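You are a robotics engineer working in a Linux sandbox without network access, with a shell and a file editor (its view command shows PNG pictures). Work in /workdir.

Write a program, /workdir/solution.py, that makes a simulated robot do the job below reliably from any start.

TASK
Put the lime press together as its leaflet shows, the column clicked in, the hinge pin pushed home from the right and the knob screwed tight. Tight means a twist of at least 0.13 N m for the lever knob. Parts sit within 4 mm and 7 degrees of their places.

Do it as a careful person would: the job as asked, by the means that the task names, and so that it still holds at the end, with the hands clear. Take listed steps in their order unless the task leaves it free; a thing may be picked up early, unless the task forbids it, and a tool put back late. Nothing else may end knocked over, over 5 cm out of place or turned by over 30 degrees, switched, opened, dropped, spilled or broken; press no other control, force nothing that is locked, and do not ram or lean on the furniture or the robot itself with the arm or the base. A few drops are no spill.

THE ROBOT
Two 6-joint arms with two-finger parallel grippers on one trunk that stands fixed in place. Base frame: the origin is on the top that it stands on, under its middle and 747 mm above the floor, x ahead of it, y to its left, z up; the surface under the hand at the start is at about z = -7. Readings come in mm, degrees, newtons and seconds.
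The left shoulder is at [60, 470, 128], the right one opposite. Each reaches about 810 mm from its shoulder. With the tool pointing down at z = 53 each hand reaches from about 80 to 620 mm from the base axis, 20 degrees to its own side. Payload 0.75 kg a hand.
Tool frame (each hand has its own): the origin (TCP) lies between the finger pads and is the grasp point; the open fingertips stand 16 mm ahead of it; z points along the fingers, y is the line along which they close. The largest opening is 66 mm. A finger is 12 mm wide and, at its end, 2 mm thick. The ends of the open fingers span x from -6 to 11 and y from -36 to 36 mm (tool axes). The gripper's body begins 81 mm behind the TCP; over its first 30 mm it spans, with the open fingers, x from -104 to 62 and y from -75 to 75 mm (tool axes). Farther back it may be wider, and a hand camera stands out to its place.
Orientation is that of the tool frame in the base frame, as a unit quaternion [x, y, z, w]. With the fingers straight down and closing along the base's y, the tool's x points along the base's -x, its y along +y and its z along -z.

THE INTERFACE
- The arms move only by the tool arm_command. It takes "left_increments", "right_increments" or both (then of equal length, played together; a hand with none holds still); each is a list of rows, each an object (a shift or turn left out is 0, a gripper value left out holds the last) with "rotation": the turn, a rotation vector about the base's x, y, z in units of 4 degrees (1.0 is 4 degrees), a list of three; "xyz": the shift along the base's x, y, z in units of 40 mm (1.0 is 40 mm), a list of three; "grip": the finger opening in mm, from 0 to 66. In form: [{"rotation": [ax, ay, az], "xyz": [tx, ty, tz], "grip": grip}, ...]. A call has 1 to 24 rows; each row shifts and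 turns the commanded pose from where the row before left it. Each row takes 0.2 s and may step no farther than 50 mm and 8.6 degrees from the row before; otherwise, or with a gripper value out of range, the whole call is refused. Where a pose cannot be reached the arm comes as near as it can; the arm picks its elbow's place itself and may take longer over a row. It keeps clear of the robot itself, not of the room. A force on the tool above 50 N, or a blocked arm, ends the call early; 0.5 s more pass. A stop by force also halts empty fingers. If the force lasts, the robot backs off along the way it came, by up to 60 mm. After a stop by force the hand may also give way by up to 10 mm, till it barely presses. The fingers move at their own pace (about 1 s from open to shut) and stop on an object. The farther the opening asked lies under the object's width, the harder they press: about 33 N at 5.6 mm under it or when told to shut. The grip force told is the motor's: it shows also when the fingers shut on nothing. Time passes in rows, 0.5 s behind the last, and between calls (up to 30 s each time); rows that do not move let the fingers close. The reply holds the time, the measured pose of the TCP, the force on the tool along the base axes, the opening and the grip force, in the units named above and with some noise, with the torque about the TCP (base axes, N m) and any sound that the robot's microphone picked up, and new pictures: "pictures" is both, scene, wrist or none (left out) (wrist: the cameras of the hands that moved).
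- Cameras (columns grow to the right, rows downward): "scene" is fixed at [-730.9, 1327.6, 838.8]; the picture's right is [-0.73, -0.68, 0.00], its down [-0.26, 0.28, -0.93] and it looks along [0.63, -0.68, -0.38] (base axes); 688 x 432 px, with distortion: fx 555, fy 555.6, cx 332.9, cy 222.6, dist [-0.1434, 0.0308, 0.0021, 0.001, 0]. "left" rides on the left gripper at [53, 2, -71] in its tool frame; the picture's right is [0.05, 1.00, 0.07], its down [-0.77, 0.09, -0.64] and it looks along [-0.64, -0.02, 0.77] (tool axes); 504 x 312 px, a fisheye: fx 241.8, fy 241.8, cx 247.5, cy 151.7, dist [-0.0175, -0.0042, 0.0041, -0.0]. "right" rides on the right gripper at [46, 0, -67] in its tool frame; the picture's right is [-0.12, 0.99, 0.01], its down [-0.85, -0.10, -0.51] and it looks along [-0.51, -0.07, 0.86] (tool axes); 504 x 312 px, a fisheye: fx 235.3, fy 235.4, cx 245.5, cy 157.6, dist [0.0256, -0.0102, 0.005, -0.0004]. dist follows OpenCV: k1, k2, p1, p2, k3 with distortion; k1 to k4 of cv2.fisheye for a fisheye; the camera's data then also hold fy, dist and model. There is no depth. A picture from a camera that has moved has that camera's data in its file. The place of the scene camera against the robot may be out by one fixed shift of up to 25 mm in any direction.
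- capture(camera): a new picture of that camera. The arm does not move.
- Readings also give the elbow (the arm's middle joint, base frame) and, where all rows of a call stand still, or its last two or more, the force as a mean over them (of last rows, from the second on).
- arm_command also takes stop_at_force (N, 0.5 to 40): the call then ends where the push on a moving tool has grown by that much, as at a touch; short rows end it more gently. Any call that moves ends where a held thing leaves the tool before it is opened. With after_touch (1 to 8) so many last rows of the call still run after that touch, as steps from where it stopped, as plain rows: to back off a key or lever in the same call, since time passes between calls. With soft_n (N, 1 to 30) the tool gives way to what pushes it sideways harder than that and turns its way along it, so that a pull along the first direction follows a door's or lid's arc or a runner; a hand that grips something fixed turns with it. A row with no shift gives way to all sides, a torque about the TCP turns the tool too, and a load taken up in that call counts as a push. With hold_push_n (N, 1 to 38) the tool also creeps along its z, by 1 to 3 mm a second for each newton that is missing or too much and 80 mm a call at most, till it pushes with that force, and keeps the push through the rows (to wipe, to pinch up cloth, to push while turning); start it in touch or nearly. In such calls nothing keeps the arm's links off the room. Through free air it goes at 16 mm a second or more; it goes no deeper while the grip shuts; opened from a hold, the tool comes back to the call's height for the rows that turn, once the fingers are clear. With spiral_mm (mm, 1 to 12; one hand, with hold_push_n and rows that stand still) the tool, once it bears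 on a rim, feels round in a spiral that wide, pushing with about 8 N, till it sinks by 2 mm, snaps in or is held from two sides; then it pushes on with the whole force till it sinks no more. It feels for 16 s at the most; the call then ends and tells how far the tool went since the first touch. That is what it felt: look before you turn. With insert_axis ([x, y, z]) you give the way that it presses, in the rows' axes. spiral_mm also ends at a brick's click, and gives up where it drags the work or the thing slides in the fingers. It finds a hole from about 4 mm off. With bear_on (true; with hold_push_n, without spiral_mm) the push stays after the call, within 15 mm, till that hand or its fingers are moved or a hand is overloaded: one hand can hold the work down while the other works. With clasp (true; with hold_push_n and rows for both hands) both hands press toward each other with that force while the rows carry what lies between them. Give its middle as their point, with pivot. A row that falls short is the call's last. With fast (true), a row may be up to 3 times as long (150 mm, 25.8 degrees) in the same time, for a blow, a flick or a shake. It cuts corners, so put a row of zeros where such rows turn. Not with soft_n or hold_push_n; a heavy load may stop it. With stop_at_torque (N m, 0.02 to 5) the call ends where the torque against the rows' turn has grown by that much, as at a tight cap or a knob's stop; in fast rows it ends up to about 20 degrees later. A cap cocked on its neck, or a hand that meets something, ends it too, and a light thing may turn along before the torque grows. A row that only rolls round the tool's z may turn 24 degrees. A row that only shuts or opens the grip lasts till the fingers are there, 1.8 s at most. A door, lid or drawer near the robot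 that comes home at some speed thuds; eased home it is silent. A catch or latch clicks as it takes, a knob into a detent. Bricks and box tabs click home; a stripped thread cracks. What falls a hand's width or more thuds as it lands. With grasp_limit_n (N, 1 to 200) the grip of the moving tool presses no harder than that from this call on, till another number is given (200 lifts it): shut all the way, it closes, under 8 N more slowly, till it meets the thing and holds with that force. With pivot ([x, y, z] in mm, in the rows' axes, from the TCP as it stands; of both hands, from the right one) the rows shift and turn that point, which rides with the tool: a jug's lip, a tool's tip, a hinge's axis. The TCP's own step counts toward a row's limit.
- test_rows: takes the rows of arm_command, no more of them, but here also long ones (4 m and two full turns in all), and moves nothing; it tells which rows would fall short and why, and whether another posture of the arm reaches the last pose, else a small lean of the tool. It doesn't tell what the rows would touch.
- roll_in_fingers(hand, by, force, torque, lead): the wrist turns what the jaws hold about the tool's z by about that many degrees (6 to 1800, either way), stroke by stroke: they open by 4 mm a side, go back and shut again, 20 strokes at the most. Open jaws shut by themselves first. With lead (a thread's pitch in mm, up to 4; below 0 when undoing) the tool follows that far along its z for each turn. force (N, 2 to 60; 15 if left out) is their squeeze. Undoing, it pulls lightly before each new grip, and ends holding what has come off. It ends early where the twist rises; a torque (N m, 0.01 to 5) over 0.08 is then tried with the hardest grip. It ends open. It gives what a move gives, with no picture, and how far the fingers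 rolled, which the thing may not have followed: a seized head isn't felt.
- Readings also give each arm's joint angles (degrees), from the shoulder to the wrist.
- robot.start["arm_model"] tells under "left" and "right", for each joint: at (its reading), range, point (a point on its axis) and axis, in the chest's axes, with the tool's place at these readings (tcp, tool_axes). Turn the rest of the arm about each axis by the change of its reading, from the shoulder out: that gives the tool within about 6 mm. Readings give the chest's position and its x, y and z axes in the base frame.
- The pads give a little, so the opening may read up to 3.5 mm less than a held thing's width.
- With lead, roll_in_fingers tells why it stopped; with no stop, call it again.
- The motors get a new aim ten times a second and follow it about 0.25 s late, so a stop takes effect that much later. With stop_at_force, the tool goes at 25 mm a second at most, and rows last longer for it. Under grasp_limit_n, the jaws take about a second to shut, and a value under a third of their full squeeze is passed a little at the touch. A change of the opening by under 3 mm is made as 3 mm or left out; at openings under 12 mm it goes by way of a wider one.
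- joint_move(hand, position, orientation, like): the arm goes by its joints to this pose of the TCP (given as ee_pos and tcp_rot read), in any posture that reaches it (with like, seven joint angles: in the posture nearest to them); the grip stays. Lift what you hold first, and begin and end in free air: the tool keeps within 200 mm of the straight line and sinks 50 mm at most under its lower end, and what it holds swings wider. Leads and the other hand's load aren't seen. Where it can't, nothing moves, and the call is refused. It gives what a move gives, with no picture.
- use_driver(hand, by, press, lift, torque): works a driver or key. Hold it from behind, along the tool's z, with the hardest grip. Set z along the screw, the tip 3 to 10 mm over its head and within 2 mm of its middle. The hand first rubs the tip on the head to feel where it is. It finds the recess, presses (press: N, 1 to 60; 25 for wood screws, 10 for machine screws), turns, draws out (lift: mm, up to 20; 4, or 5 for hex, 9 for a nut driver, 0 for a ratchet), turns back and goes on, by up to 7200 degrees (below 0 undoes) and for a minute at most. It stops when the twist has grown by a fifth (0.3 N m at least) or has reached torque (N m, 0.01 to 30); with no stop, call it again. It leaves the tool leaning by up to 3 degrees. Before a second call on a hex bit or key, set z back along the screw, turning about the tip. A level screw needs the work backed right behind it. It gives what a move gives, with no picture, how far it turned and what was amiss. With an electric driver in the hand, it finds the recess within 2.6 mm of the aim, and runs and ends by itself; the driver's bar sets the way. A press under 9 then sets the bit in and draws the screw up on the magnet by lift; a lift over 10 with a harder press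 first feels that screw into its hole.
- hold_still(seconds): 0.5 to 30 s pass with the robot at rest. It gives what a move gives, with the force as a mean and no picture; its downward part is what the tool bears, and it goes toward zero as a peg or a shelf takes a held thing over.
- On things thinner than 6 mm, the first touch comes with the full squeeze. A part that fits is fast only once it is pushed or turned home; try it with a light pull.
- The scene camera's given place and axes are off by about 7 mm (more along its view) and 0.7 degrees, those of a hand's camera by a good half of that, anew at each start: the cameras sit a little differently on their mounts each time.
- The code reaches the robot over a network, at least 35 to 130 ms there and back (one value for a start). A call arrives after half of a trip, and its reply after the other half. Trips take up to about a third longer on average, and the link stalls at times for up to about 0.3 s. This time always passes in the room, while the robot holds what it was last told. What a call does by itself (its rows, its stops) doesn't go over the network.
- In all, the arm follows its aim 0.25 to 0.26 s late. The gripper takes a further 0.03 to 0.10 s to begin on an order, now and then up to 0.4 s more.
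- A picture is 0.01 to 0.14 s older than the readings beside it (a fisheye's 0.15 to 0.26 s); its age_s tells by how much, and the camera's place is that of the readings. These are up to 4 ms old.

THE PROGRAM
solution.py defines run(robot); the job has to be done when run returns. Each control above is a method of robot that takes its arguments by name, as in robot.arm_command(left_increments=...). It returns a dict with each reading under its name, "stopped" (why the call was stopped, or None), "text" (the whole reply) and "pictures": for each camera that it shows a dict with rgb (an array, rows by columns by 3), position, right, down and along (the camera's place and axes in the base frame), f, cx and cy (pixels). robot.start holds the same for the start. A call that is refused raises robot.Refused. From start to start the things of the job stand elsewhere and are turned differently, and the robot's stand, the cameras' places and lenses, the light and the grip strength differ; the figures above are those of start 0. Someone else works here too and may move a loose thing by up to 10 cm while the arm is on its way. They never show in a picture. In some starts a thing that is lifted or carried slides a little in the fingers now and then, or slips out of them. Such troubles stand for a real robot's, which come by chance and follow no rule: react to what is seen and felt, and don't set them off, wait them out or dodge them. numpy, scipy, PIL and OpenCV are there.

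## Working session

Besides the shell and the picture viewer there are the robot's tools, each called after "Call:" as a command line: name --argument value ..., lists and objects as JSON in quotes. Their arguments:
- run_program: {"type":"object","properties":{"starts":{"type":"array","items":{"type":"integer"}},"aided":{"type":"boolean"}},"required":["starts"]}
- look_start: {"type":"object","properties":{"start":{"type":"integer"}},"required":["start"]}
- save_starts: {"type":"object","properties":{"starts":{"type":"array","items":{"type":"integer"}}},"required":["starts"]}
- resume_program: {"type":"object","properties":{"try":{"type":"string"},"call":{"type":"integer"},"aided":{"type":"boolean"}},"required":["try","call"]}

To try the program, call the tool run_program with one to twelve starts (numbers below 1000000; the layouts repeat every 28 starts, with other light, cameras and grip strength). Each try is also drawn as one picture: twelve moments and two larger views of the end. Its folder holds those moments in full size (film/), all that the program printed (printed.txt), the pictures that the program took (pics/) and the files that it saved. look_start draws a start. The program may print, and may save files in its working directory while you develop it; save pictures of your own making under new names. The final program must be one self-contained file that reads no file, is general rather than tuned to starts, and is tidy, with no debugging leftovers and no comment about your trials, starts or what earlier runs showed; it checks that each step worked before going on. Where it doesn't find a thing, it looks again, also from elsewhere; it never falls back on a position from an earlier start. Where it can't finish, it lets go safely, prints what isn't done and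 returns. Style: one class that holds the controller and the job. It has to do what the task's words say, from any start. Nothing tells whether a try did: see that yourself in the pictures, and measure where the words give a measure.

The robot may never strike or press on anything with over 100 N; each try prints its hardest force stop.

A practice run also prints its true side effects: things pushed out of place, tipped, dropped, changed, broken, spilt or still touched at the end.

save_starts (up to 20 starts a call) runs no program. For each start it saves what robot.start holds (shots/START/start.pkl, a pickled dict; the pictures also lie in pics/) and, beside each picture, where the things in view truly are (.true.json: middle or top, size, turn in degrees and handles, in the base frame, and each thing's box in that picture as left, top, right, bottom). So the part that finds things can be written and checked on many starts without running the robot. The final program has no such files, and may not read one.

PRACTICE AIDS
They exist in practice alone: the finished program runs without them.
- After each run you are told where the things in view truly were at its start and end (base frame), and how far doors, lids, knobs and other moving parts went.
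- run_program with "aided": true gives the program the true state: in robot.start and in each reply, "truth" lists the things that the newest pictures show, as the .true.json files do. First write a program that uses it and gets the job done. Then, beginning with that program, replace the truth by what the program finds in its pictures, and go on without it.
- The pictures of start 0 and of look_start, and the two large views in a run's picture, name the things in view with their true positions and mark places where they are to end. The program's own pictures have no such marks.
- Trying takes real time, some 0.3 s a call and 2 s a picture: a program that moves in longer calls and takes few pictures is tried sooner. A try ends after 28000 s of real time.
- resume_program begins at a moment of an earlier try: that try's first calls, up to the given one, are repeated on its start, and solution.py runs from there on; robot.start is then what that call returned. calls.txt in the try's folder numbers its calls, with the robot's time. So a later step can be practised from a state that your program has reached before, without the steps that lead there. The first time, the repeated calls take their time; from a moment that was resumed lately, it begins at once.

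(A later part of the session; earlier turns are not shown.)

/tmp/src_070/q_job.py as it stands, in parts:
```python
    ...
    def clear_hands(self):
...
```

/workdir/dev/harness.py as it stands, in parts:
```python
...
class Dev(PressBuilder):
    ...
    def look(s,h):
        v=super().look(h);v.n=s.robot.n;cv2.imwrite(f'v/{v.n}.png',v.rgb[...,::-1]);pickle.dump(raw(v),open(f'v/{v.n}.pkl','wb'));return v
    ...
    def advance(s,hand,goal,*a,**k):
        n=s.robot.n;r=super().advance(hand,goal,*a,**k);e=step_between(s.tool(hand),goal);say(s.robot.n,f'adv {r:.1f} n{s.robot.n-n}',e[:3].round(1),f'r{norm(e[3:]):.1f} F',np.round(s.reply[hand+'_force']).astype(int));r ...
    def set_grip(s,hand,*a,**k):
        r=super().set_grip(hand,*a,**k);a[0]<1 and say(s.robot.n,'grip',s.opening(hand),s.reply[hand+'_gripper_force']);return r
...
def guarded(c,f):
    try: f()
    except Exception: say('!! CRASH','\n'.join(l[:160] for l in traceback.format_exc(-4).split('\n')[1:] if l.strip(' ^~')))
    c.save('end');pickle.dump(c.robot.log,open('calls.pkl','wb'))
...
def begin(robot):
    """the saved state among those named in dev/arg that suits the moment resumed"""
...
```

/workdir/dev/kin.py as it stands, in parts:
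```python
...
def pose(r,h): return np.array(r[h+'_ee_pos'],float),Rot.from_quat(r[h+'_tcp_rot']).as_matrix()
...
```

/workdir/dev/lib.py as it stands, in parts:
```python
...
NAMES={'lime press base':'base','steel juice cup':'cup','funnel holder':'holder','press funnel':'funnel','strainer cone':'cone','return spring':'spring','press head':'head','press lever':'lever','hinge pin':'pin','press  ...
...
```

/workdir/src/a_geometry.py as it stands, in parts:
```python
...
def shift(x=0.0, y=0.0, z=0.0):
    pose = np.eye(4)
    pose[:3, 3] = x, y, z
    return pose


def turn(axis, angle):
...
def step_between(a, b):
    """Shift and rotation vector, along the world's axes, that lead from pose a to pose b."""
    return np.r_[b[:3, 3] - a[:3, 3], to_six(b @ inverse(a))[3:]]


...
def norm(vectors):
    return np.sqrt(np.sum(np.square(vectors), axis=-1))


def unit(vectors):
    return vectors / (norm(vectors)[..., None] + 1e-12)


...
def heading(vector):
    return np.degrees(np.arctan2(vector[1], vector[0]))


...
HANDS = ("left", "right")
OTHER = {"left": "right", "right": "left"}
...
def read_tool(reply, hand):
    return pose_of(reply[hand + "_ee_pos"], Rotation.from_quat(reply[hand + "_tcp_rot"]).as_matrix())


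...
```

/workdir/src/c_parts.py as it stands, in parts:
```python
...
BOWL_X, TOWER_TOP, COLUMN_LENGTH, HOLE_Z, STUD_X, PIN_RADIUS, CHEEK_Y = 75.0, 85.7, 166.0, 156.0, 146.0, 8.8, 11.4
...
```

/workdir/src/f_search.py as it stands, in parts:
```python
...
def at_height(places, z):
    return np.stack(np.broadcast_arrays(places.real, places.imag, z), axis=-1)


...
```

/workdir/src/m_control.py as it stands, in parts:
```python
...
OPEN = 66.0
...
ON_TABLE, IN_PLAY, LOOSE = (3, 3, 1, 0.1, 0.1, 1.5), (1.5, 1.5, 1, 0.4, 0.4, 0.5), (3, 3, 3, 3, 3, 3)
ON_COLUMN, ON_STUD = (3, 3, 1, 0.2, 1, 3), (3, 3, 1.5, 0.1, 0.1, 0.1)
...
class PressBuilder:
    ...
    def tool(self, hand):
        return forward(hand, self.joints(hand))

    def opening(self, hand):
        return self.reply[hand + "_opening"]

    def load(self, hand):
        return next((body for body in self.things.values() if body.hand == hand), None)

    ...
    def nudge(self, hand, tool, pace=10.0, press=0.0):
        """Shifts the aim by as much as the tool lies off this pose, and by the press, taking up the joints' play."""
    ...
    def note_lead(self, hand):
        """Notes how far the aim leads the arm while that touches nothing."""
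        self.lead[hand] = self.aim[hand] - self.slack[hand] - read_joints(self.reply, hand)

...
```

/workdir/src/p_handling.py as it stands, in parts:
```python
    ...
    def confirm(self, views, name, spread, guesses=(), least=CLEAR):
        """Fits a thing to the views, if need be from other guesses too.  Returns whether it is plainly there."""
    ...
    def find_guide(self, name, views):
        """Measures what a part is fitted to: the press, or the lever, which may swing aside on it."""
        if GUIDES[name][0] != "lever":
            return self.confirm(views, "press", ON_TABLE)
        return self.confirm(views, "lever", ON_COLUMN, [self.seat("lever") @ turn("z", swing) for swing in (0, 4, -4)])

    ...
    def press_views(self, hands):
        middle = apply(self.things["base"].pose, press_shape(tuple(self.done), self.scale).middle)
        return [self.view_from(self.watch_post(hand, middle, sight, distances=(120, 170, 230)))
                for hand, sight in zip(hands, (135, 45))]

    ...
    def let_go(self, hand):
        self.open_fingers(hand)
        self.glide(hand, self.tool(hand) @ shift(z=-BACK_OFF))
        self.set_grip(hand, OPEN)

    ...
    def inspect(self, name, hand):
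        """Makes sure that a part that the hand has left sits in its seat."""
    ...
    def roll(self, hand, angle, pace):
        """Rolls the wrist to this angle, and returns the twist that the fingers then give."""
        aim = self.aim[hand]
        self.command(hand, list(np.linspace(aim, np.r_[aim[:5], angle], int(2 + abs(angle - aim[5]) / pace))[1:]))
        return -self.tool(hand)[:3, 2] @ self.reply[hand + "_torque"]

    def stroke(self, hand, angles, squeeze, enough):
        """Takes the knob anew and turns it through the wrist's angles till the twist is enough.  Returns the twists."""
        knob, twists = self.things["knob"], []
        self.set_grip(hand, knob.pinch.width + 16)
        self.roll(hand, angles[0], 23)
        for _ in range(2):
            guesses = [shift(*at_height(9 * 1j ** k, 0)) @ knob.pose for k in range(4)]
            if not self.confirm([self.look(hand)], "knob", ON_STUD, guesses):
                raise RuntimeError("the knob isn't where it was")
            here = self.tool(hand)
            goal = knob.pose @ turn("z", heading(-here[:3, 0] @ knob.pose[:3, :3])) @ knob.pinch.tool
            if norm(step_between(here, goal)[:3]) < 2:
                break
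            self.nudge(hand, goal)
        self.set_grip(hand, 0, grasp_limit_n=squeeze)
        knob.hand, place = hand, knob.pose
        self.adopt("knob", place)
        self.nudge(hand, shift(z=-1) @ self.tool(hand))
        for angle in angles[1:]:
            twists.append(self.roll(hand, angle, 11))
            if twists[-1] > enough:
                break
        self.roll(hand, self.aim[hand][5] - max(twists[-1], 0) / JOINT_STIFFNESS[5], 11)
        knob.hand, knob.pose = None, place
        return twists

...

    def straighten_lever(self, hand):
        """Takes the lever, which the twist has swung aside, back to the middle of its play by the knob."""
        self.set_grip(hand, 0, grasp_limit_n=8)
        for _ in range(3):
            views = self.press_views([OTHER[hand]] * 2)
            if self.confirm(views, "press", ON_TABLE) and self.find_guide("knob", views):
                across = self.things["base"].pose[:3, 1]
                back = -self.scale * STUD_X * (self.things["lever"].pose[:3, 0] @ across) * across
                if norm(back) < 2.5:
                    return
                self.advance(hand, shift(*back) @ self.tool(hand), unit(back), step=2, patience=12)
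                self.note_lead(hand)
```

```bash
cd /workdir && cat > dev/t64.py <<'E'
import sys; sys.path.insert(0,'/workdir/dev')
from harness import *
for r in sorted(sum((glob.glob(f'runs/{k}_start*') for k in sys.argv[1:]),[])):
    try: st=pickle.load(open(r+'/state_end.pkl','rb'))
    except Exception: continue
    T=st['truth']
    if 'knob' not in st['done'] or not T: continue
    log=pickle.load(open(r+'/calls.pkl','rb'))
    TT={};out=[]
    for n,k,kw,rep in log:
        for t in rep.get('truth') or []: TT[NAMES.get(t['name'],t['name'])]=t
        if k=='capture' and n>log[-1][0]-75 and 'knob' in TT:
            b,c,kn=[np.array(TT[x]['centre'][:2]) for x in('base','column','knob')]
            a=np.radians(TT['base']['yaw']-90);u=np.array([np.cos(a),np.sin(a)]);u2=unit(np.array(TT['head']['centre'][:2])-c)
            out.append(f"{np.cross(u,kn-c):.0f}")
    print(r[5:],'yaw',T['lever']['yaw']-T['base']['yaw'],f"side {np.cross(u,kn-c):.1f} byhead {np.cross(u2,kn-c):.1f} |",*out)
E
python3 dev/t64.py 077 078 2>/dev/null; grep -n "def find_guide" -A32 src/*.py | cut -d- -f3- | cut -c1-130; grep -n "def inspect" -A32 src/*.py | cut -d- -f3- | cut -c1-130;  grep -n "def press_views" -A42 src/*.py | cut -d- -f3- | cut -c1-130; grep -n "def confirm" -A32 src/*.py | cut -d- -f3- | cut -c1-130; grep -n "def let_go" -B22 -A22 src/*.py | cut -d- -f3- | cut -c1-130
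```

```text
077_start187 yaw 1.0 side 3.4 byhead 0.1 | 1 1 -1 -1 -7 -6 0 1 3 3
077_start188 yaw 1.0 side 1.4 byhead -1.0 | 9 9 8 8 6 6 1 1 1 1
077_start189 yaw -1.0 side -1.3 byhead -0.9 | -1 -1 -4 -3 -6 -6 -0 -0 -1 -1
077_start190 yaw 0.0 side 0.1 byhead -2.0 | 3 3 3 1 1 -1 -1 0 0
077_start191 yaw 3.0 side 8.3 byhead 5.4 | -2 -4 -4 -9 -9 -1 -1 2 2 8 8
077_start192 yaw 0.0 side 1.6 byhead 0.4 | 5 5 5 5 2 2 2 2 2 2
077_start193 yaw -2.0 side -4.2 byhead -5.3 | -10 -10 -9 -9 -10 -10 -1 -1 -4 -4
077_start194 yaw 1.0 side 1.2 byhead 1.0 | 10 10 10 10 7 7 1 1 1 1
077_start195 yaw 0.0 side 0.8 byhead 0.3 | 3 -7 -7 -9 -9 -0 -0 1 1
077_start196 yaw 1.0 side 2.1 byhead -0.3 | 11 11 10 10 6 6 2 2 2 2
077_start197 yaw 1.0 side 3.1 byhead 2.9 | 2 2 6 6 6 6 2 2 3 3
077_start198 yaw -1.0 side -2.9 byhead -2.8 | -10 -10 -10 -11 -11 -1 -1 -3 -3
078_start199 yaw -1.0 side -1.8 byhead -2.4 | -9 -6 -6 -10 -10 -1 -1 -2 -2
078_start200 yaw 0.0 side 0.2 byhead 1.3 | -3 -3 -4 -4 -6 -6 0 0 0 0
078_start201 yaw 0.0 side -0.3 byhead 1.9 | 5 6 6 4 4 4 4 -0 -0 -0 -0
078_start202 yaw -1.0 side -1.5 byhead -2.4 | -9 -9 -10 -10 -11 -11 -2 -2 -2 -2
078_start50015 yaw 0.0 side 1.6 byhead 1.5 | -5 -5 -9 -9 -10 -10 1 1 2 2
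078_start50016 yaw 0.0 side -0.1 byhead 0.0 | -9 -9 -6 -6 3 3 -0 -0 -0 -0
078_start50017 yaw -1.0 side -2.9 byhead -3.7 | -11 -11 -11 -11 -11 -11 -2 -2 -3 -3
078_start50018 yaw 1.0 side 3.2 byhead 1.3 | -2 -2 -3 -3 -8 -8 -1 -1 2 2 3 3
078_start50019 yaw -1.0 side -2.6 byhead -7.1 | -2 -2 -5 -5 -7 -7 2 2 -3 -3
078_start50020 yaw 1.0 side 2.8 byhead -1.8 | -4 -4 -5 -7 -7 2 2 3 3
078_start50022 yaw 1.0 side 2.3 byhead -0.9 | -4 -4 -4 -7 -7 1 1 2 2
src/p_handling.py:103:    def find_guide(self, name, views):
        """Measures what a part is fitted to: the press, or the lever, which may swing aside on it."""
        if GUIDES[name][0] != "lever":
            return self.confirm(views, "press", ON_TABLE)
        return self.confirm(views, "lever", ON_COLUMN, [self.seat("lever") @ turn("z", swing) for swing in (0, 4, -4)])

    def find_on_guide(self, name, views, least=CLEAR):
        """Looks for a part all along its way into its seat.  The lever may also have slid along its length."""
        before, outs = self.things[name].pose, np.arange(0, self.depth(name), 6 + self.depth(name) / 25)
        guesses = [shift(*-out * self.way_in(name)) @ self.seat(name) for out in outs]
        if name == "lever":
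            guesses += [self.seat(name) @ shift(BOWL_X + ahead) @ turn("y", tilt) @ shift(-BOWL_X)
                        for ahead, tilt in ((-36, 14), (-24, 10), (-12, 5), (12, -5), (24, -10))]
        if self.confirm(views, name, LOOSE, guesses, least) and self.in_line(name, 30 * (name == "lever")):
            return True
        self.adopt(name, before)
        return False

    def find_again(self, name):
        """Looks for a part round its last place and then all over the table, and makes sure of it from close by."""
        body = self.things[name]
        last, place = body.pose, flat(apply(body.pose, body.shape.core))

        def promise(other):
            spot = flat(other.pose[:3, 3])
            refuted = sum(abs(spot - earlier) < 20 for earlier in self.refuted)
            return other.merit + 0.05 * (other.pose[2, 2] > 0.98) - abs(spot - place) / 4000 - 0.06 * refuted

        for swing in (0, 4, -6):
            area = WORK_AREA if swing else place + 250 * np.array([-1 - 1j, 1 + 1j])
            views = self.survey(swing) if swing else self.views_round(at_height(place, self.table))
            found = [other for tipped in (False, True) for other in self.sightings(name, views, area, tipped)]
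            for other in sorted((other for other in found if other.support > FAINT), key=promise)[:-4:-1]:
src/p_handling.py:423:    def inspect(self, name, hand):
        """Makes sure that a part that the hand has left sits in its seat."""
        left, middle = self.things[name].pose, apply(self.seat(name), self.shape(name).core)
        post = self.watch_post(OTHER[hand], middle, heading(self.things["base"].pose[:2, 1]), distances=(70, 110, 160))
        views = [self.look(hand), self.view_from(post)]
        self.find_guide(name, views)
        self.adopt(name, self.seat(name))
        if not self.confirm(views, name, IN_SEAT, [left, shift(z=7) @ self.seat(name)]):
            raise RuntimeError(f"the {name} doesn't show in its place")
        out, aside, angle = self.off_seat(name)
        if abs(out) > 4.5 if name == "knob" else abs(out) > 3.5 or aside > 3.5 or angle > 5:
            raise RuntimeError(f"the {name} is off its seat")

    # ------------------------------------------------------------ the column, the pin and the knob

    def click_column(self):
        """Presses the column straight down, harder and harder, till it snaps in."""
        hand = self.things["column"].hand
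        start = self.tool(hand)
        for _ in range(20):
            here = self.tool(hand)
            if self.clicked or self.reply[hand + "_force"][2] > 44:
                break
            upright = stepped(here, step_between(here, start) * (0.5, 0.5, 0, 0.6, 0.6, 0.6))
            if self.nudge(hand, upright, press=self.pressing(hand, -2.5 * UP, self.nose("column"))):
                break
        self.wait(1)
        if not self.clicked:
            raise RuntimeError("the column doesn't click in")

    def start_pin(self):
        """Brings the pin's tip into the lever's hole, under the eyes of both cameras."""
        hand, depth, post = self.things["pin"].hand, self.depth("pin"), self.side_post("pin")
src/p_handling.py:159:    def press_views(self, hands):
        middle = apply(self.things["base"].pose, press_shape(tuple(self.done), self.scale).middle)
        return [self.view_from(self.watch_post(hand, middle, sight, distances=(120, 170, 230)))
                for hand, sight in zip(hands, (135, 45))]

    # ------------------------------------------------------------ taking and leaving

    def grasp(self, name, way, spread=AT_REST):
        """Looks at a part from just above it, goes down and shuts the fingers on it."""
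        hand, body = way.hand, self.things[name]
        body.pose = way.start
        self.failed_grips.append(body.pose @ way.grip.tool)
        self.travel(hand, joints_for(hand, body.pose @ way.grip.tool @ shift(z=-BACK_OFF)), OPEN)
        if not self.confirm([self.look(hand)], name, spread) or norm(step_between(way.start, body.pose)[3:]) > 30:
            raise RuntimeError(f"the {name} isn't where it was")
        # Fingertips that reach too deep catch the pin's cradle, which is hardly wider than the pin's head.
        tool, widest = body.pose @ way.grip.tool, way.grip.width + 2.5 * (name != "pin")
        for rise, approach in ((0, tool[:3, 2]), (2, UP), (4, UP)):
            self.set_grip(hand, way.grip.opening)
            if self.advance(hand, shift(z=rise) @ tool, approach, step=12, patience=20) > 4:
                break
            self.note_lead(hand)
            self.set_grip(hand, 0, grasp_limit_n=200)
            if self.opening(hand) < widest or name != "pin":
                break
        if not way.grip.width - 4 < self.opening(hand) < widest:
            self.let_go(hand)
            raise RuntimeError(f"the fingers have missed the {name}")
        body.hand, body.pinch, self.failed_grips = hand, way.grip, []
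        self.adopt(name, body.pose)

    def take(self, name, way):
        on_press, nose = self.in_line(name), self.nose(name)
        self.park(OTHER[way.hand])
        self.grasp(name, way)
        start = self.tool(way.hand)
        if on_press:
            self.adopt("press", shift(*self.nose(name) - nose) @ self.things["base"].pose)
            if not self.threaded(name):
                self.withdraw(name, self.depth(name) + 22, 6)
        else:
            self.glide(way.hand, shift(z=LIFT + 15 * (name == "column")) @ start)
        if not self.find_in_hand(name):
src/p_handling.py:68:    def confirm(self, views, name, spread, guesses=(), least=CLEAR):
        """Fits a thing to the views, if need be from other guesses too.  Returns whether it is plainly there."""
        before = self.things["base" if name == "press" else name].pose
        best = self.measure(views, {name: spread}, (6, 3, 1.5))[0]
        if norm(step_between(before, best.pose)[:3]) > 3:
            best = max(self.measure(views, {name: spread}, (3, 1.5))[0], best, key=lambda body: body.support)
        bar = best.support + 0.06
        for guess in (before, *guesses):
            if best.support < PLAINLY:
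                self.adopt(name, guess)
                other = self.refit(views, {name: spread}, (12, 6, 3, 1.5))
                if other.support > bar:
                    best, bar = other, other.support
        if name == "knob" and not (best.hand or self.knob_on_stud or self.in_line(name)):
            best.pose = turned_by_hole(views, best)
        self.adopt(name, best.pose if best.support > least else before)
        return best.support > least

    def find_in_hand(self, name, views=None):
        """Measures how the held part lies in the fingers, in which it may have slid or swung."""
        body = self.things[name]
        views, pad = views or [self.look(body.hand)], self.tool(body.hand) @ shift(*PAD)
        slips = [shift(z=0), shift(z=7), *(turn("y", angle) for angle in (12, -12, 25, -25, 38, -38))]
        as_taken = inverse(body.pinch.tool @ shift(*PAD))
        return self.confirm(views, name, IN_HAND, [pad @ slip @ as_taken for slip in slips])

    def has_given_way(self, name):
        """Whether the held part has swung or slid in the fingers since it was last measured."""
        before = self.things[name].pose
        self.find_in_hand(name)
        if norm(self.nose(name) - self.nose(name, before)) > 3:
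            return True
        self.adopt(name, before)
        """Holds a part out for the other hand, which takes it over."""
        body = self.things[name]
        giver = body.hand
        self.travel(giver, joints_for(giver, plan.pose @ inverse(body.grip)))
        self.find_in_hand(name)
        body.hand, plan.start = None, body.pose @ plan.spin
        try:
            self.grasp(name, plan, LOOSE)
        finally:
            body.hand = body.hand or giver
        self.let_go(giver)
        self.park(giver)
        self.find_in_hand(name)

    def open_fingers(self, hand):
        """Opens the fingers a little, or so far that they pass the broad ends of the head and the lever."""
        self.relax(hand)
        more = 24 if hand in (self.things["head"].hand, self.things["lever"].hand) else 8
        if self.load(hand):
            self.load(hand).hand = None
        self.set_grip(hand, self.opening(hand) + more)

src/p_handling.py:230:    def let_go(self, hand):
        self.open_fingers(hand)
        self.glide(hand, self.tool(hand) @ shift(z=-BACK_OFF))
        self.set_grip(hand, OPEN)

    def put_down(self, name, goal):
        """Stands the held part on the table."""
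        body = self.things[name]
        hand, tool = body.hand, goal @ inverse(body.grip)
        self.travel(hand, joints_for(hand, shift(z=LIFT) @ tool))
        self.find_in_hand(name)
        tool = goal @ inverse(body.grip)
        self.advance(hand, shift(z=4) @ tool, -UP, body.pose[:3, 3], 18, 22)
        self.advance(hand, shift(z=-7) @ tool, -UP, body.pose[:3, 3], 2, 4)
        self.let_go(hand)
        if not self.confirm([self.look(hand)], name, AT_REST, [goal]):
            raise RuntimeError(f"the {name} hasn't stayed where it was put")

    def slide_base(self, path):
        """Slides the base, which is too heavy to lift, along the path, with a new grip wherever that is needed."""
        cloud, body = self.obstacles(without=["base"]), self.things["base"]

        def distance(pose):
```

```bash
cd /workdir && cat > dev/t65.py <<'E'
import sys; sys.path.insert(0,'/workdir/dev')
from harness import *
for r in sys.argv[1:]:
    r='runs/'+r
    log=pickle.load(open(r+'/calls.pkl','rb'));TT={};print(r)
    grips=[(n,kw) for n,k,kw,rep in log if kw.get('grasp_limit_n')==8]
    n0=grips[0][0];h='left' if 'left_increments' in grips[0][1] else 'right';p0=None
    for n,k,kw,rep in log:
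        for t in rep.get('truth') or []: TT[NAMES.get(t['name'],t['name'])]=t
        if n>=n0-1 and (k=='capture' or h+'_increments' in kw):
            b,c,kn=[np.array(TT[x]['centre']) for x in('base','column','knob')]
            a=TT['base']['yaw']-90;R=turn('z',a)[:3,:3]
            p=np.array(rep[h+'_ee_pos']) if h+'_ee_pos' in rep else p
            if p0 is None: p0=p;print('tool y in press',(read_tool(rep,h)[:3,1]@R).round(2),'z',(read_tool(rep,h)[:3,2]@R).round(2))
            if k=='capture': print(n,'   knob',((kn-c)@R).round(1))
            else: print(n,((p-p0)@R).round(1),rep[h+'_opening'],(np.array(rep[h+'_force'])@R).round(0),'roll',rep[h+'_joint angles'][-1], 'cmd',(40*np.sum([x['xyz'] for x in kw[h+'_increments']],0)@R).round(1))
E
python3 dev/t65.py 077_start191 077_start193 078_start50019; grep -n "BACK_OFF =\|BACK_OFF," src/*.py | head -3; grep -n "def off_seat" -B14 -A14 src/*.py | cut -d- -f3- | cut -c1-130; grep -n '"knob"' src/h_grips.py
```

```text
runs/077_start191
tool y in press [-0.38 -0.93  0.  ] z [-0.02  0.   -1.  ]
1075 [0. 0. 0.] 29.7 [-1. -1.  2.] roll 19.2 cmd [0. 0. 0.]
1076 [0.  0.1 0. ] 30.2 [-0. -1.  2.] roll 19.1 cmd [0. 0. 0.]
1079    knob [142.3  -9.2  94. ]
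1083    knob [142.3  -9.2  94. ]
1084 [-0.   1.7 -0.2] 30.2 [ 2. -2. -1.] roll 18.6 cmd [-0.2  3.4  0.4]
1085 [0.3 3.5 0. ] 30.2 [ 5. -3. -0.] roll 18.1 cmd [-0.1  2.   0.6]
1086 [ 0.6  5.4 -0.1] 30.2 [ 6. -3.  0.] roll 18.1 cmd [-0.3  2.   0.3]
1087 [0.4 6.1 0.3] 30.2 [ 4. -2.  0.] roll 18.1 cmd [-0.5  2.   0.2]
1088 [0.1 7.9 0.3] 30.2 [ 5. -2. -0.] roll 17.8 cmd [-0.2  2.  -0.2]
1092    knob [142.4  -1.1  95. ]
1096    knob [142.4  -1.1  95. ]
1097 [0.1 9.8 0.4] 30.2 [ 3. -3. -0.] roll 17.6 cmd [ 0.1  2.  -0. ]
1098 [ 0.  11.7  0.6] 30.5 [ 7. -3. -1.] roll 17.4 cmd [ 0.2  1.9 -0.1]
1102    knob [142.7   2.5  95. ]
1106    knob [142.7   2.5  95. ]
1107 [ 0.3 12.9  0.5] 30.2 [-2. -2.  0.] roll 17.4 cmd [3.  0.4 3.6]
1108 [ 1.  20.9  0.5] 38.4 [-2.  0.  0.] roll 18.8 cmd [0. 0. 0.]
1109 [ 1.7 21.2 46.7] 38.4 [ 6. -0. -4.] roll 19.2 cmd [-1.3  0.1 42.2]
1110 [ 1.7 20.8 47. ] 66.1 [ 0. -1.  0.] roll 19.2 cmd [0. 0. 0.]
1112    knob [142.9   8.3  95. ]
1116    knob [142.9   8.3  95. ]
1118 [258.9 163.9 114.8] 66.1 [-2.  2.  5.] roll -0.5 cmd [259.  141.1  65.7]
runs/077_start193
tool y in press [-0.99 -0.17  0.01] z [-0.02  0.05 -1.  ]
1131 [0. 0. 0.] 32.6 [ 1. -0.  3.] roll 17.7 cmd [0. 0. 0.]
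1132 [0.1 0.2 0. ] 33.0 [1. 0. 2.] roll 17.7 cmd [0. 0. 0.]
1135    knob [155.1  -9.6 104. ]
1139    knob [155.1  -9.6 104. ]
1140 [0.1 0.7 0. ] 33.0 [ 4. -6. -0.] roll 17.6 cmd [-0.4  2.8  1.3]
1141 [-0.1  2.8  0.3] 33.2 [ 3. -7.  1.] roll 17.4 cmd [ 0.1  2.  -0. ]
1142 [-0.   4.3  0.2] 33.2 [ 4. -5.  0.] roll 17.3 cmd [ 0.2  1.9 -0.2]
1143 [-0.3  6.   0.2] 33.2 [ 4. -7. -1.] roll 17.3 cmd [ 0.1  1.9 -0.1]
1144 [-0.   7.5  0.4] 33.2 [ 3. -6.  0.] roll 17.3 cmd [ 0.2  2.  -0.1]
1145 [0.  9.5 0.2] 33.2 [ 4. -6. -0.] roll 17.0 cmd [ 0.1  2.  -0.2]
1149    knob [155.   -1.1 104. ]
1153    knob [155.   -1.1 104. ]
1154 [0.  9.7 0.3] 33.2 [ 0. -0.  0.] roll 17.0 cmd [ 0.5 -1.5  3.3]
1155 [0.  9.7 0.3] 41.1 [-0. -1. -1.] roll 17.7 cmd [0. 0. 0.]
1156 [-0.1 11.8 44.5] 41.1 [ 3. -4. -4.] roll 17.8 cmd [ 0.9  0.9 42.2]
1157 [-0.2 12.2 44.1] 66.0 [ 2. -5. -4.] roll 17.8 cmd [0. 0. 0.]
1159    knob [154.9  -4.2 104. ]
1162    knob [154.9  -4.2 104. ]
1164 [207.9 -94.1 100.6] 66.0 [-0.  3.  4.] roll 1.8 cmd [ 208.4 -109.5   53.8]
runs/078_start50019
tool y in press [-1.    0.    0.02] z [-0.02  0.02 -1.  ]
1123 [0. 0. 0.] 31.2 [-1.  6.  3.] roll 21.7 cmd [0. 0. 0.]
1124 [0. 0. 0.] 31.6 [-2.  7.  4.] roll 21.7 cmd [0. 0. 0.]
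1127    knob [146.8  -7.1  98. ]
1131    knob [146.8  -7.1  98. ]
1132 [ 0.1  0.4 -0.1] 31.6 [ 3. -7.  0.] roll 21.5 cmd [ 0.2  4.7 -7.1]
1133 [-0.1  2.3  0. ] 31.6 [ 4. -9.  0.] roll 21.0 cmd [-0.   2.   0.1]
1134 [-0.   3.8  0. ] 31.6 [ 3. -6.  0.] roll 21.2 cmd [0. 2. 0.]
1135 [-0.2  5.9  0.2] 31.6 [ 3. -9. -0.] roll 21.3 cmd [-0.  2. -0.]
1136 [0.  8.  0.2] 31.6 [ 4. -9. -0.] roll 21.3 cmd [ 0.1  2.  -0.1]
1137 [0.  9.4 0.3] 31.6 [ 2. -4.  0.] roll 21.3 cmd [ 0.2  1.5 -0.2]
1141    knob [146.7   1.9  98. ]
1145    knob [146.7   1.9  98. ]
1146 [-0.1  9.9  0.4] 31.6 [0. 0. 0.] roll 21.4 cmd [-0.3 -1.6  4.6]
1147 [-1.  10.2  0. ] 39.6 [ 1. -3. -2.] roll 22.1 cmd [0. 0. 0.]
1148 [ 0.9  8.9 45.3] 39.6 [ 3. -9. -7.] roll 22.4 cmd [ 1.4 -0.2 41.1]
1149 [ 1.2  9.1 45.8] 65.6 [-0. -2. -2.] roll 22.6 cmd [0. 0. 0.]
1151    knob [146.7  -2.6  98. ]
1155    knob [146.7  -2.6  98. ]
1157 [ 231.3 -197.9  113.5] 65.6 [-0.  3.  5.] roll -3.0 cmd [ 229.4 -209.3   64.2]
src/h_grips.py:6:BACK_OFF = 45.0
src/o_planning.py:157:                    (0, option.grip.width), (0, option.grip.opening), (20, option.grip.opening), (BACK_OFF, OPEN))):
    def nose(self, name, pose=None):
        point = self.scale * np.array(NOSES.get(name, (0, 0, 0)))
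        return apply(self.things[name].pose if pose is None else pose, point)

    def tool_for(self, name, out):
        """The tool's pose that holds a part this far out of its seat."""
        body = self.things[name]
        return shift(*-out * self.way_in(name)) @ self.seat(name) @ body.spin @ inverse(body.grip)

    def feed(self, name, out, step, patience, aside=(0, 0, 0), **options):
        """Feeds the held part toward its seat till it is that far out of it.  Returns how far short it ended."""
        return self.advance(self.things[name].hand, shift(*aside) @ self.tool_for(name, out), self.way_in(name),
                            self.nose(name), step, patience, **options)

src/p_handling.py:318:    def off_seat(self, name):
        """How far a part is out of its seat along the way in, how far beside that line, and by what angle."""
        pose, seat, way = self.things[name].pose, self.seat(name), self.way_in(name)
        miss = self.nose(name, seat) - self.nose(name)
        angle = min(norm(to_six(inverse(seat @ spin) @ pose)[3:]) for spin in symmetries(name, self.scale, 3))
        return miss @ way, norm(np.cross(miss, way)), angle

    def in_line(self, name, leeway=0):
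        """Whether a part is on its way into its seat."""
        out, aside, _ = self.off_seat(name)
        beside = max(aside - 15, -12 - out, out - self.depth(name) - 30)
        return GUIDES[name][0] in self.done and beside < leeway

    def threaded(self, name):
        """Whether a part is so far in or on its guide that it stays there."""
35:    "knob": [((-2.5, 0, 16.5), 31.2, (0,), 0, 0)],
54:                slant = SHIFT_ONLY if tilt and name == "knob" else min((tilt / 18) ** 2, SHIFT_ONLY)
```

```bash
cd /workdir && cat > dev/t66.py <<'E'
import sys; sys.path.insert(0,'/workdir/dev')
from harness import *
for r in sorted(sum((glob.glob(f'runs/{k}_start*') for k in sys.argv[1:]),[])):
    try: log=pickle.load(open(r+'/calls.pkl','rb'))
    except Exception: continue
    TT={};out=[]
    grips=[(n,kw) for n,k,kw,rep in log if kw.get('grasp_limit_n')==8]
    if not grips: continue
    n0=grips[0][0];h='left' if 'left_increments' in grips[0][1] else 'right';tw=[]
    for n,k,kw,rep in log:
        for t in rep.get('truth') or []: TT[NAMES.get(t['name'],t['name'])]=t
        if n==n0: out.append(f'[{min(tw):.2f},{max(tw):.2f}] ||');tw=[]
        if n>=n0-40:
            if k=='capture':
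                if tw and max(np.abs(tw))>0.09: out.append(f'[{min(tw):.2f},{max(tw):.2f}]')
                tw=[]
                out.append(f"{(TT['knob']['yaw']-TT['lever']['yaw'])%360:.0f}/{TT['lever']['yaw']-TT['base']['yaw']:.0f}")
            elif h+'_increments' in kw: tw.append(-read_tool(rep,h)[:3,2]@rep[h+'_torque'])
    print(r[5:],*out)
E
python3 dev/t66.py 077 078
```

```text
077_start187 319/0 319/0 [-0.02,0.18] 282/0 282/0 [-0.04,0.42] || [0.14,0.14] 283/-3 283/-3 [0.14,0.21] 282/0 282/0 [-0.04,0.22] 283/1 283/1
077_start188 133/4 133/4 [-0.01,0.10] 89/3 89/3 [-0.01,0.50] || [0.19,0.19] 74/2 74/2 [-0.16,0.22] 74/1 74/1 [-0.15,-0.00] 74/1 74/1
077_start189 168/-2 [-0.02,0.16] 321/-1 [-0.02,0.41] || 322/-3 322/-3 [0.11,0.20] 322/-1 322/-1 [-0.01,0.12] 322/-1 322/-1
077_start190 271/1 [-0.03,0.14] 86/0 86/0 [-0.04,0.53] || [0.18,0.18] 83/0 83/0 83/0 83/0
077_start191 319/-1 [0.00,0.23] 106/-2 106/-2 [0.00,0.47] || [0.17,0.17] 106/-4 106/-4 [0.20,0.25] 106/-1 105/0 [0.22,0.25] 105/1 105/1 [-0.05,0.26] 106/3 106/3
077_start192 74/2 74/2 [-0.01,0.22] 222/1 222/1 [-0.04,0.41] || 222/0 222/0 222/0 222/0
077_start193 36/-3 36/-3 [-0.04,0.11] 284/-3 284/-3 [0.03,0.43] || [0.17,0.17] 271/-3 271/-3 [0.14,0.19] 272/-1 272/-1 [0.01,0.13] 272/-2 272/-2
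077_start194 70/4 70/4 [-0.03,0.23] 123/4 123/4 [-0.03,0.36] || 124/2 124/2 [-0.20,-0.07] 123/1 124/0 [-0.14,0.00] 123/1 123/1
077_start195 268/1 [-0.02,0.14] 86/-3 86/-3 [-0.01,0.29] || 77/-4 77/-4 [0.01,0.17] 76/-1 77/-1 [-0.01,0.18] 76/0 76/0
077_start196 282/4 282/4 [-0.01,0.21] 350/4 350/4 [-0.05,0.52] || [0.18,0.18] 337/2 337/2 [-0.21,0.20] 337/1 337/1 [-0.10,-0.02] 337/1 337/1
077_start197 129/1 129/1 [0.00,0.24] 313/2 313/2 [-0.01,0.45] || [0.10,0.10] 309/2 309/2 [-0.11,0.04] 309/1 309/1 309/1 309/1
077_start198 132/-4 [-0.05,0.20] 282/-4 282/-4 [-0.04,0.41] || [0.10,0.10] 282/-4 282/-4 [0.10,0.24] 282/-1 282/-1 [0.01,0.20] 282/-1 282/-1
078_start199 207/-4 [-0.03,0.17] 108/-3 108/-3 [-0.03,0.33] || 107/-4 107/-4 [0.01,0.12] 108/-1 108/-1 107/-1 107/-1
078_start200 301/-1 301/-1 [-0.01,0.19] 47/-1 47/-1 [-0.01,0.39] || 47/-2 47/-2 [0.14,0.17] 47/0 47/0 [-0.02,0.16] 48/0 48/0
078_start201 168/3 168/3 [-0.01,0.27] 220/1 220/1 [-0.00,0.46] || [0.16,0.16] 220/1 220/1 [-0.10,0.04] 221/0 221/0 [-0.10,0.04] 220/0 220/0
078_start202 289/-3 289/-3 [-0.04,0.20] 23/-4 23/-4 [0.00,0.40] || [0.12,0.12] 22/-4 22/-4 [0.08,0.18] 22/-1 22/-1 [-0.03,0.11] 22/-1 22/-1
078_start50015 9/-2 [-0.03,0.30] 350/-3 350/-3 [-0.06,0.40] || [0.09,0.09] 350/-4 350/-4 [0.16,0.21] 350/0 350/0 [-0.02,0.15] 350/0 350/0
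078_start50016 102/-3 [-0.01,0.24] 95/-4 95/-4 [0.02,0.46] || [0.10,0.10] 94/-2 94/-2 [0.09,0.20] 95/1 95/1 95/0 95/0 95/0 95/0
078_start50017 [-0.03,0.13] 187/-4 187/-4 [-0.00,0.25] 165/-4 165/-4 [-0.03,0.41] || 163/-4 163/-4 [0.08,0.27] 163/-1 163/-1 163/-1 163/-1
078_start50018 203/-1 203/-1 [-0.03,0.15] 80/-2 80/-2 [-0.01,0.33] || 80/-4 80/-4 [0.03,0.12] 80/-1 80/-1 80/1 80/1 80/1 80/1
078_start50019 320/-1 320/-1 [-0.03,0.15] 136/-2 136/-2 [-0.02,0.35] || 126/-3 126/-3 [0.06,0.23] 126/0 126/0 [-0.02,0.18] 126/-1 126/-1
078_start50020 289/-2 289/-2 [0.00,0.12] 329/-2 [-0.02,0.33] || [0.11,0.11] 321/-3 321/-3 [0.03,0.13] 320/1 320/1 [-0.02,0.10] 320/1 320/1
078_start50022 255/-1 [-0.05,0.10] 286/-1 286/-1 [-0.04,0.47] || 271/-3 271/-3 [0.05,0.19] 270/0 270/0 [0.01,0.14] 270/1 270/1
```

```bash
cd /workdir && cp -r src src_082 && python3 - <<'E'
p='src/p_handling.py';s=open(p).read()
old=s[s.index('    def stroke(self, hand, angles'):s.index('        knob.hand, place = hand, knob.pose')]
new='''    def retake_knob(self, hand, angle, squeeze):
        """Takes the knob anew, with the wrist at this angle."""
        knob = self.things["knob"]
        self.set_grip(hand, knob.pinch.width + 16)
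        self.roll(hand, angle, 23)
        for _ in range(2):
            guesses = [shift(*at_height(9 * 1j ** k, 0)) @ knob.pose for k in range(4)]
            if not self.confirm([self.look(hand)], "knob", ON_STUD, guesses):
                raise RuntimeError("the knob isn't where it was")
            here = self.tool(hand)
            goal = knob.pose @ turn("z", heading(-here[:3, 0] @ knob.pose[:3, :3])) @ knob.pinch.tool
            if norm(step_between(here, goal)[:3]) < 2:
                break
            self.nudge(hand, goal)
        self.set_grip(hand, 0, grasp_limit_n=squeeze)

    def stroke(self, hand, angles, squeeze, enough):
        """Turns the knob through these angles of the wrist till the twist is enough.  Returns the twists."""
        knob, twists = self.things["knob"], []
        self.retake_knob(hand, angles[0], squeeze)
'''
s=s.replace(old,new)
old=s[s.index('    def straighten_lever(self, hand):'):]
new='''    def straighten_lever(self, hand):
        """Pushes the lever, which the twist has swung aside, back to the middle of its play.

        The fingers stand loosely at both sides of the knob as they push, so that they can't undo it.
        """
        askew = heading(self.tool(hand)[:2, 1]) - heading(self.things["base"].pose[:2, 1])
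        self.retake_knob(hand, self.aim[hand][5] + (askew + 90) % 180 - 90, 8)
        for leeway in (1.5, 2, 2.5, 3, 3.5):
            self.set_grip(hand, self.opening(hand) + 4)
            self.note_lead(hand)
            views = self.press_views([OTHER[hand]] * 2)
            if self.confirm(views, "press", ON_TABLE) and self.find_guide("knob", views):
                across = self.things["base"].pose[:3, 1]
                back = -self.scale * STUD_X * (self.things["lever"].pose[:3, 0] @ across) * across
                if norm(back) < leeway:
                    self.set_grip(hand, OPEN)
                    return
                self.advance(hand, shift(*back) @ self.tool(hand), unit(back), step=2, patience=12)
            self.set_grip(hand, 0, grasp_limit_n=8)
        raise RuntimeError("the lever doesn't stay straight")
'''
s=s.replace(old,new)
open(p,'w').write(s)
E
diff -r src src_082 | head -90; cat dev/lib.py | head -30; cat dev/arg; grep -n "def heading" -A4 src/a_geometry.py
cat > solution.py <<'E'
import sys; sys.path.insert(0,'/workdir/dev')
from harness import *
def run(robot):
    c=begin(robot)
    def job():
        hand=min(HANDS,key=lambda h:norm(c.tool(h)[:3,3]-c.things['knob'].pose[:3,3]))
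        c.straighten_lever(hand);c.let_go(hand);c.inspect('knob',hand);c.done.append('knob');c.clear_hands()
    guarded(c,job)
E
echo '077_start191/v/m1083*.pkl 077_start196/v/m1[0-9][0-9][0-9].pkl 078_start50019/v/m1131*.pkl' > dev/arg; grep -A3 "stroke" runs/077_start196/log.txt | tail -4
```

```text
diff -r src/p_handling.py src_082/p_handling.py
561,563c561,563
<     def retake_knob(self, hand, angle, squeeze):
<         """Takes the knob anew, with the wrist at this angle."""
<         knob = self.things["knob"]
---
>     def stroke(self, hand, angles, squeeze, enough):
>         """Takes the knob anew and turns it through the wrist's angles till the twist is enough.  Returns the twists."""
>         knob, twists = self.things["knob"], []
565c565
<         self.roll(hand, angle, 23)
---
>         self.roll(hand, angles[0], 23)
576,580d575
< 
<     def stroke(self, hand, angles, squeeze, enough):
<         """Turns the knob through these angles of the wrist till the twist is enough.  Returns the twists."""
<         knob, twists = self.things["knob"], []
<         self.retake_knob(hand, angles[0], squeeze)
615,623c610,612
<         """Pushes the lever, which the twist has swung aside, back to the middle of its play.
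< 
<         The fingers stand loosely at both sides of the knob as they push, so that they can't undo it.
<         """
<         askew = heading(self.tool(hand)[:2, 1]) - heading(self.things["base"].pose[:2, 1])
<         self.retake_knob(hand, self.aim[hand][5] + (askew + 90) % 180 - 90, 8)
<         for leeway in (1.5, 2, 2.5, 3, 3.5):
<             self.set_grip(hand, self.opening(hand) + 4)
<             self.note_lead(hand)
---
>         """Takes the lever, which the twist has swung aside, back to the middle of its play by the knob."""
>         self.set_grip(hand, 0, grasp_limit_n=8)
>         for _ in range(3):
628,629c617
<                 if norm(back) < leeway:
<                     self.set_grip(hand, OPEN)
---
>                 if norm(back) < 2.5:
632,633c620
<             self.set_grip(hand, 0, grasp_limit_n=8)
<         raise RuntimeError("the lever doesn't stay straight")
---
>                 self.note_lead(hand)
import pickle,sys,glob,time,os
sys.path.insert(0,'/workdir/dev')
os.environ.setdefault('OPENBLAS_NUM_THREADS','1')
import linecache
_src=''.join(open(_f).read() for _f in sorted(glob.glob('/workdir/src/*.py')));linecache.cache['SRC']=(len(_src),None,_src.splitlines(True),'SRC');exec(compile(_src,'SRC','exec'))
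from mont import mont
np.set_printoptions(precision=2,suppress=True,linewidth=200)
NAMES={'lime press base':'base','steel juice cup':'cup','funnel holder':'holder','press funnel':'funnel','strainer cone':'cone','return spring':'spring','press head':'head','press lever':'lever','hinge pin':'pin','press column':'column','lever knob':'knob','press parts rack':'rack'}
def rawview(s,pose):
    p=s['pic'];img=channels(p['rgb'])
    dark=(cv2.GaussianBlur(p['rgb'].max(2),(0,0),2)<62).astype(np.uint8)&(img[...,1]<img[...,0]*1.2+3);dark=cv2.morphologyEx(dark,cv2.MORPH_OPEN,np.ones((5,5)));n,lab,st,_=cv2.connectedComponentsWithStats(dark)
    bad=np.isin(lab,[i for i in range(1,n) if st[i,4]>3000]);bad[[0,-1]]=1;bad[:,[0,-1]]=1
    return Record(hand=s['cam'],lens=lens_of(p),pose=pose,image=img,rgb=p['rgb'],clear=1-cv2.dilate(bad.astype(np.uint8),np.ones((9,9))),grain=5.,tag=s['tag'])
def load11():
    S=sum([pickle.load(open(f'/workdir/runs/{d}/log.pkl','rb'))['shots'] for d in ['005_start11','006_start11']],[])
    C=pickle.load(open('/workdir/dev/cal11.pkl','rb'))[0][0][1]
    return S,[rawview(s,c) for s,c in zip(S,C)]
def overlay(v,bodies,centre=None,half=None,n=480,blockers=(),draw=True):
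    if centre is None: x0=y0=0;k=n/504;size=(n,int(312*k))
    else:
        c=project(v,np.array(centre,float));h=half*v.lens.focal[0]/norm(centre-v.pose[:3,3]);x0,y0=c-h;k=n/(2*h);size=(n,n)
    im=cv2.warpAffine(np.ascontiguousarray(v.rgb[...,::-1]),np.array([[k,0,-k*x0],[0,k,-k*y0]]),size,flags=cv2.INTER_CUBIC)
    for i,b in enumerate(bodies if draw else []):
        e=visible_edges(v,b,[*bodies,*blockers])
        for s in (e.spots-[x0,y0])*k: cv2.circle(im,(int(s[0]*16),int(s[1]*16)),14,[(255,0,255),(0,0,255),(255,255,0),(0,255,255),(255,80,0)][i%5],-1,cv2.LINE_AA,4)
    return np.ascontiguousarray(im[::-1,::-1])
def plane(v,F,xr,yr,k=6,grid=10):
    x=np.arange(xr[0],xr[1],1/k);y=np.arange(yr[1],yr[0],-1/k);W=apply(F,np.stack(np.broadcast_arrays(x[None],y[:,None],0),-1))
    im=sample(np.ascontiguousarray(v.rgb[...,::-1]),project(v,W),cv2.INTER_CUBIC)
    for gx in range(int(np.ceil(xr[0]/grid))*grid,xr[1],grid):
078_start50021/state_stock_756.pkl
78:def heading(vector):
79-    return np.degrees(np.arctan2(vector[1], vector[0]))
80-
81-
82-def angle_between(a, b):
1036 stroke [0.17 0.16 0.22 0.22 0.25 0.29 0.25 0.25 0.36 0.53]
1037 grip 32.6 7.1
1045 m2 press s0.58/776 [ 0.2 -1.9 -1.9 -0.1 -0.1 -0. ]
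1045 m5 lever s0.58/261 [-0.7  1.5 -1.3  0.1  0.4  1.7]
```

Call:
resume_program --try "077_start191" --call 1083 --aided true

```text
start 191: the program ran to its end; ended at 1601 s after 70 calls; force stops 0; side effects: none; picture: runs/083_start191/film.png
truly, at the start (base frame, mm): lime press base middle [392.0, -20.0, 41.0], turned -89.0 degrees; steel juice cup middle [533.0, 54.0, 24.0], turned -52.0 degrees; funnel holder middle [416.0, -189.0, 12.0], turned 42.0 degrees; press funnel middle [388.0, 268.0, 18.0], turned 139.0 degrees; strainer cone middle [158.0, -31.0, 17.0], turned 25.0 degrees; return spring middle [277.0, -183.0, 21.0], turned -107.0 degrees; press head middle [410.0, -319.0, 15.0], turned -91.0 degrees; press lever middle [325.0, 120.0, 33.0], turned 125.0 degrees; hinge pin middle [357.0, 342.0, 8.0], turned -147.0 degrees; press column middle [431.0, 198.0, 90.0], turned -89.0 degrees; lever knob middle [196.0, -95.0, 14.0], turned -90.0 degrees; press parts rack middle [360.0, 163.0, 19.0], turned -93.0 degrees; lime press leaflet middle [650.0, -271.0, 139.0], turned -91.0 degrees; green clay cup middle [309.0, 440.0, 24.0], turned -32.0 degrees
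truly, at the end (base frame, mm): lime press base middle [331.0, -47.0, 41.0], turned -29.0 degrees; steel juice cup middle [320.0, -69.0, 35.0], turned -25.0 degrees; funnel holder middle [334.0, -43.0, 96.0], turned -29.0 degrees; press funnel middle [320.0, -69.0, 86.0], turned 96.0 degrees; strainer cone middle [320.0, -69.0, 113.0], turned -37.0 degrees; return spring middle [356.0, -4.0, 131.0], turned -135.0 degrees; press head middle [336.0, -41.0, 167.0], turned -29.0 degrees; press lever middle [321.0, -67.0, 206.0], turned -29.0 degrees; hinge pin middle [358.0, -6.0, 207.0], turned -29.0 degrees; press column middle [355.0, -5.0, 136.0], turned 151.0 degrees; lever knob middle [285.0, -130.0, 231.0], turned 76.0 degrees; green clay cup middle [309.0, 440.0, 24.0], turned -32.0 degrees; yellow clay cup middle [214.0, 498.0, 24.0], turned -63.0 degrees; blue clay cup middle [436.0, 557.0, 24.0], turned -141.0 degrees; press parts rack middle [360.0, 164.0, 19.0], turned -93.0 degrees
```

```bash
cd /workdir; cat runs/083_start191/log.txt | cut -c1-160; python3 dev/t65.py 083_start191; python3 dev/t66.py 083
```

```text
from 077_start191/v/m1083b.pkl 0.2
1087 m2 knob s0.79/65 [-4.   3.1 -0.7 -0.   0.   0. ]
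1090 m1 knob s0.81/67 [-0.3 -0.2  0.3 -0.   0.   0. ]
1091 grip 30.5 9.2
1100 m2 press s0.55/709 [-0.2 -0.1  0.  -0.   0.  -0. ]
1100 m5 lever s0.59/251 [-0.1 -1.  -0.2  0.1 -0.1 -0.4]
1106 adv -0.7 n6 [-0.4  0.9  0.8] r0.2 F [-2 -5 -3]
1107 grip 30.8 6.8
1116 m2 press s0.56/712 [ 0.2 -0.1 -0.   0.   0.   0. ]
1116 m5 lever s0.53/247 [-0.   2.5 -0.1  0.1 -0.3  2.5]
1117 adv 0.9 n1 [ 0.9 -0.3 -0.2] r0.0 F [-3 -5 -3]
1118 grip 30.8 6.4
1127 m2 press s0.55/713 [ 0.1  0.3  0.1 -0.   0.  -0. ]
1127 m5 lever s0.56/240 [-0.2  4.5  0.1  0.1  0.2  3.4]
1130 adv -0.3 n3 [ 0.2 -0.3 -0.8] r0.4 F [5 7 3]
1131 grip 30.8 6.5
1140 m2 press s0.55/711 [-0.2 -0.1 -0.1 -0.   0.   0.1]
1140 m1 lever s0.60/236 [ 0.4 -2.8 -0.1  0.1 -0.2 -2.7]
1151 m5 lever s0.55/277 [ 1.8  0.1  0.7  0.1 -0.2  0.2]
1151 m1 knob s0.80/76 [ 0.3  0.4  0.2 -0.1  0.2  0.1]
== end call 1153 t 1600.7 cpu 9
runs/083_start191Traceback (most recent call last):
  File "/workdir/dev/t65.py", line 13, in <module>
    p=np.array(rep[h+'_ee_pos']) if h+'_ee_pos' in rep else p
                                                            ^
NameError: name 'p' is not defined. Did you mean: 'np'?
Traceback (most recent call last):
  File "/workdir/dev/t66.py", line 12, in <module>
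    if n==n0: out.append(f'[{min(tw):.2f},{max(tw):.2f}] ||');tw=[]
                             ~~~^^^^
ValueError: min() iterable argument is empty
```

```bash
cd /workdir && sed -i 's/if n>=n0-1 and/if n>=n0 and/' dev/t65.py && sed -i "s/if n==n0: out.append(f'\[{min(tw):.2f},{max(tw):.2f}\] ||');tw=\[\]/if n==n0: out.append('||');tw=[]/" dev/t66.py && python3 dev/t65.py 083_start191; python3 dev/t66.py 083
```

```text
runs/083_start191
tool y in press [-0.01 -1.   -0.01] z [-0.02  0.01 -1.  ]
1091 [0. 0. 0.] 30.5 [-5. -1.  1.] roll -2.9 cmd [0. 0. 0.]
1092 [-0.  -0.1 -0.1] 34.7 [-1. -1. -0.] roll -2.9 cmd [0. 0. 0.]
1096    knob [142.7  -7.8  95. ]
1100    knob [142.7  -7.8  95. ]
1101 [-0.3  1.7 -0.2] 34.7 [-5. -0.  2.] roll -3.1 cmd [-0.7  3.3 -1.1]
1102 [0.  3.4 0. ] 34.7 [-4. -0.  0.] roll -3.5 cmd [-0.5  1.9 -0.6]
1103 [ 0.4  5.4 -0.2] 34.7 [ 4. -1. -2.] roll -3.8 cmd [-1.   2.  -1.9]
1104 [ 0.5  6.  -0.2] 34.7 [ 3.  0. -2.] roll -3.9 cmd [-1.   2.2 -1.7]
1105 [ 0.6  7.9 -0.1] 34.7 [ 5. -1. -2.] roll -4.2 cmd [-0.6  1.9 -0.9]
1106 [ 0.6 10.1 -1. ] 34.7 [ 6.  0. -3.] roll -4.3 cmd [-0.4  1.4 -0.4]
1107 [-0.1 10.5 -1.6] 30.8 [ 7. -2.  0.] roll -4.3 cmd [0. 0. 0.]
1108 [-0.1 10.3 -1.6] 35.0 [-0.  1. -0.] roll -4.3 cmd [0. 0. 0.]
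1112    knob [142.7   2.5  95. ]
1116    knob [142.7   2.5  95. ]
1117 [ 0.1 12.6 -1.4] 35.0 [ 6. -0. -3.] roll -4.6 cmd [-0.  2. -0.]
1118 [-0.2 12.8 -1.5] 30.8 [ 5. -1. -0.] roll -4.7 cmd [0. 0. 0.]
1119 [-0.3 12.5 -1.5] 35.0 [-0.  0.  1.] roll -4.7 cmd [0. 0. 0.]
1123    knob [142.6   4.7  95. ]
1127    knob [142.6   4.7  95. ]
1128 [-0.2 11.5 -1.6] 35.0 [ 4. -0. -4.] roll -4.5 cmd [ 1.  -3.4  1.5]
1129 [-1.3  9.3 -1.6] 35.0 [-3.  1.  2.] roll -4.1 cmd [ 0.7 -2.   2.3]
1130 [-0.4  7.  -0.7] 35.0 [-8.  1.  3.] roll -3.8 cmd [ 3.1 -2.   2.8]
1131 [-0.3  7.  -0.7] 30.8 [-7.  1.  3.] roll -3.8 cmd [0. 0. 0.]
1132 [-0.4  6.9 -0.7] 35.0 [-0. -0.  0.] roll -3.8 cmd [0. 0. 0.]
1136    knob [143.3  -0.6  95. ]
1140    knob [143.3  -0.6  95. ]
1141 [-0.4  7.2 -0.7] 65.8 [-0. -1.  0.] roll -3.8 cmd [0. 0. 0.]
1142 [-0.2  7.2 -0.7] 65.8 [ 1. -0. -2.] roll -3.8 cmd [-3.2  1.2 -3.4]
1143 [-0.2  7.2 -0.7] 65.8 [ 2.  0. -1.] roll -3.8 cmd [0. 0. 0.]
1144 [ 0.3  7.1 42.8] 65.8 [ 7. -1. -5.] roll -3.9 cmd [-0.8 -0.1 42.1]
1145 [ 0.2  7.1 43. ] 65.8 [ 7. -0. -5.] roll -3.9 cmd [0. 0. 0.]
1147    knob [143.3  -0.6  95. ]
1151    knob [143.3  -0.6  95. ]
1153 [257.  161.6 116.2] 65.8 [-2.  1.  4.] roll -0.8 cmd [260.4 153.4  69.2]
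083_start191 106/-4 106/-4 || 105/-3 105/-3 106/1 106/1 105/2 105/2 105/0 105/0 105/0 105/0
```

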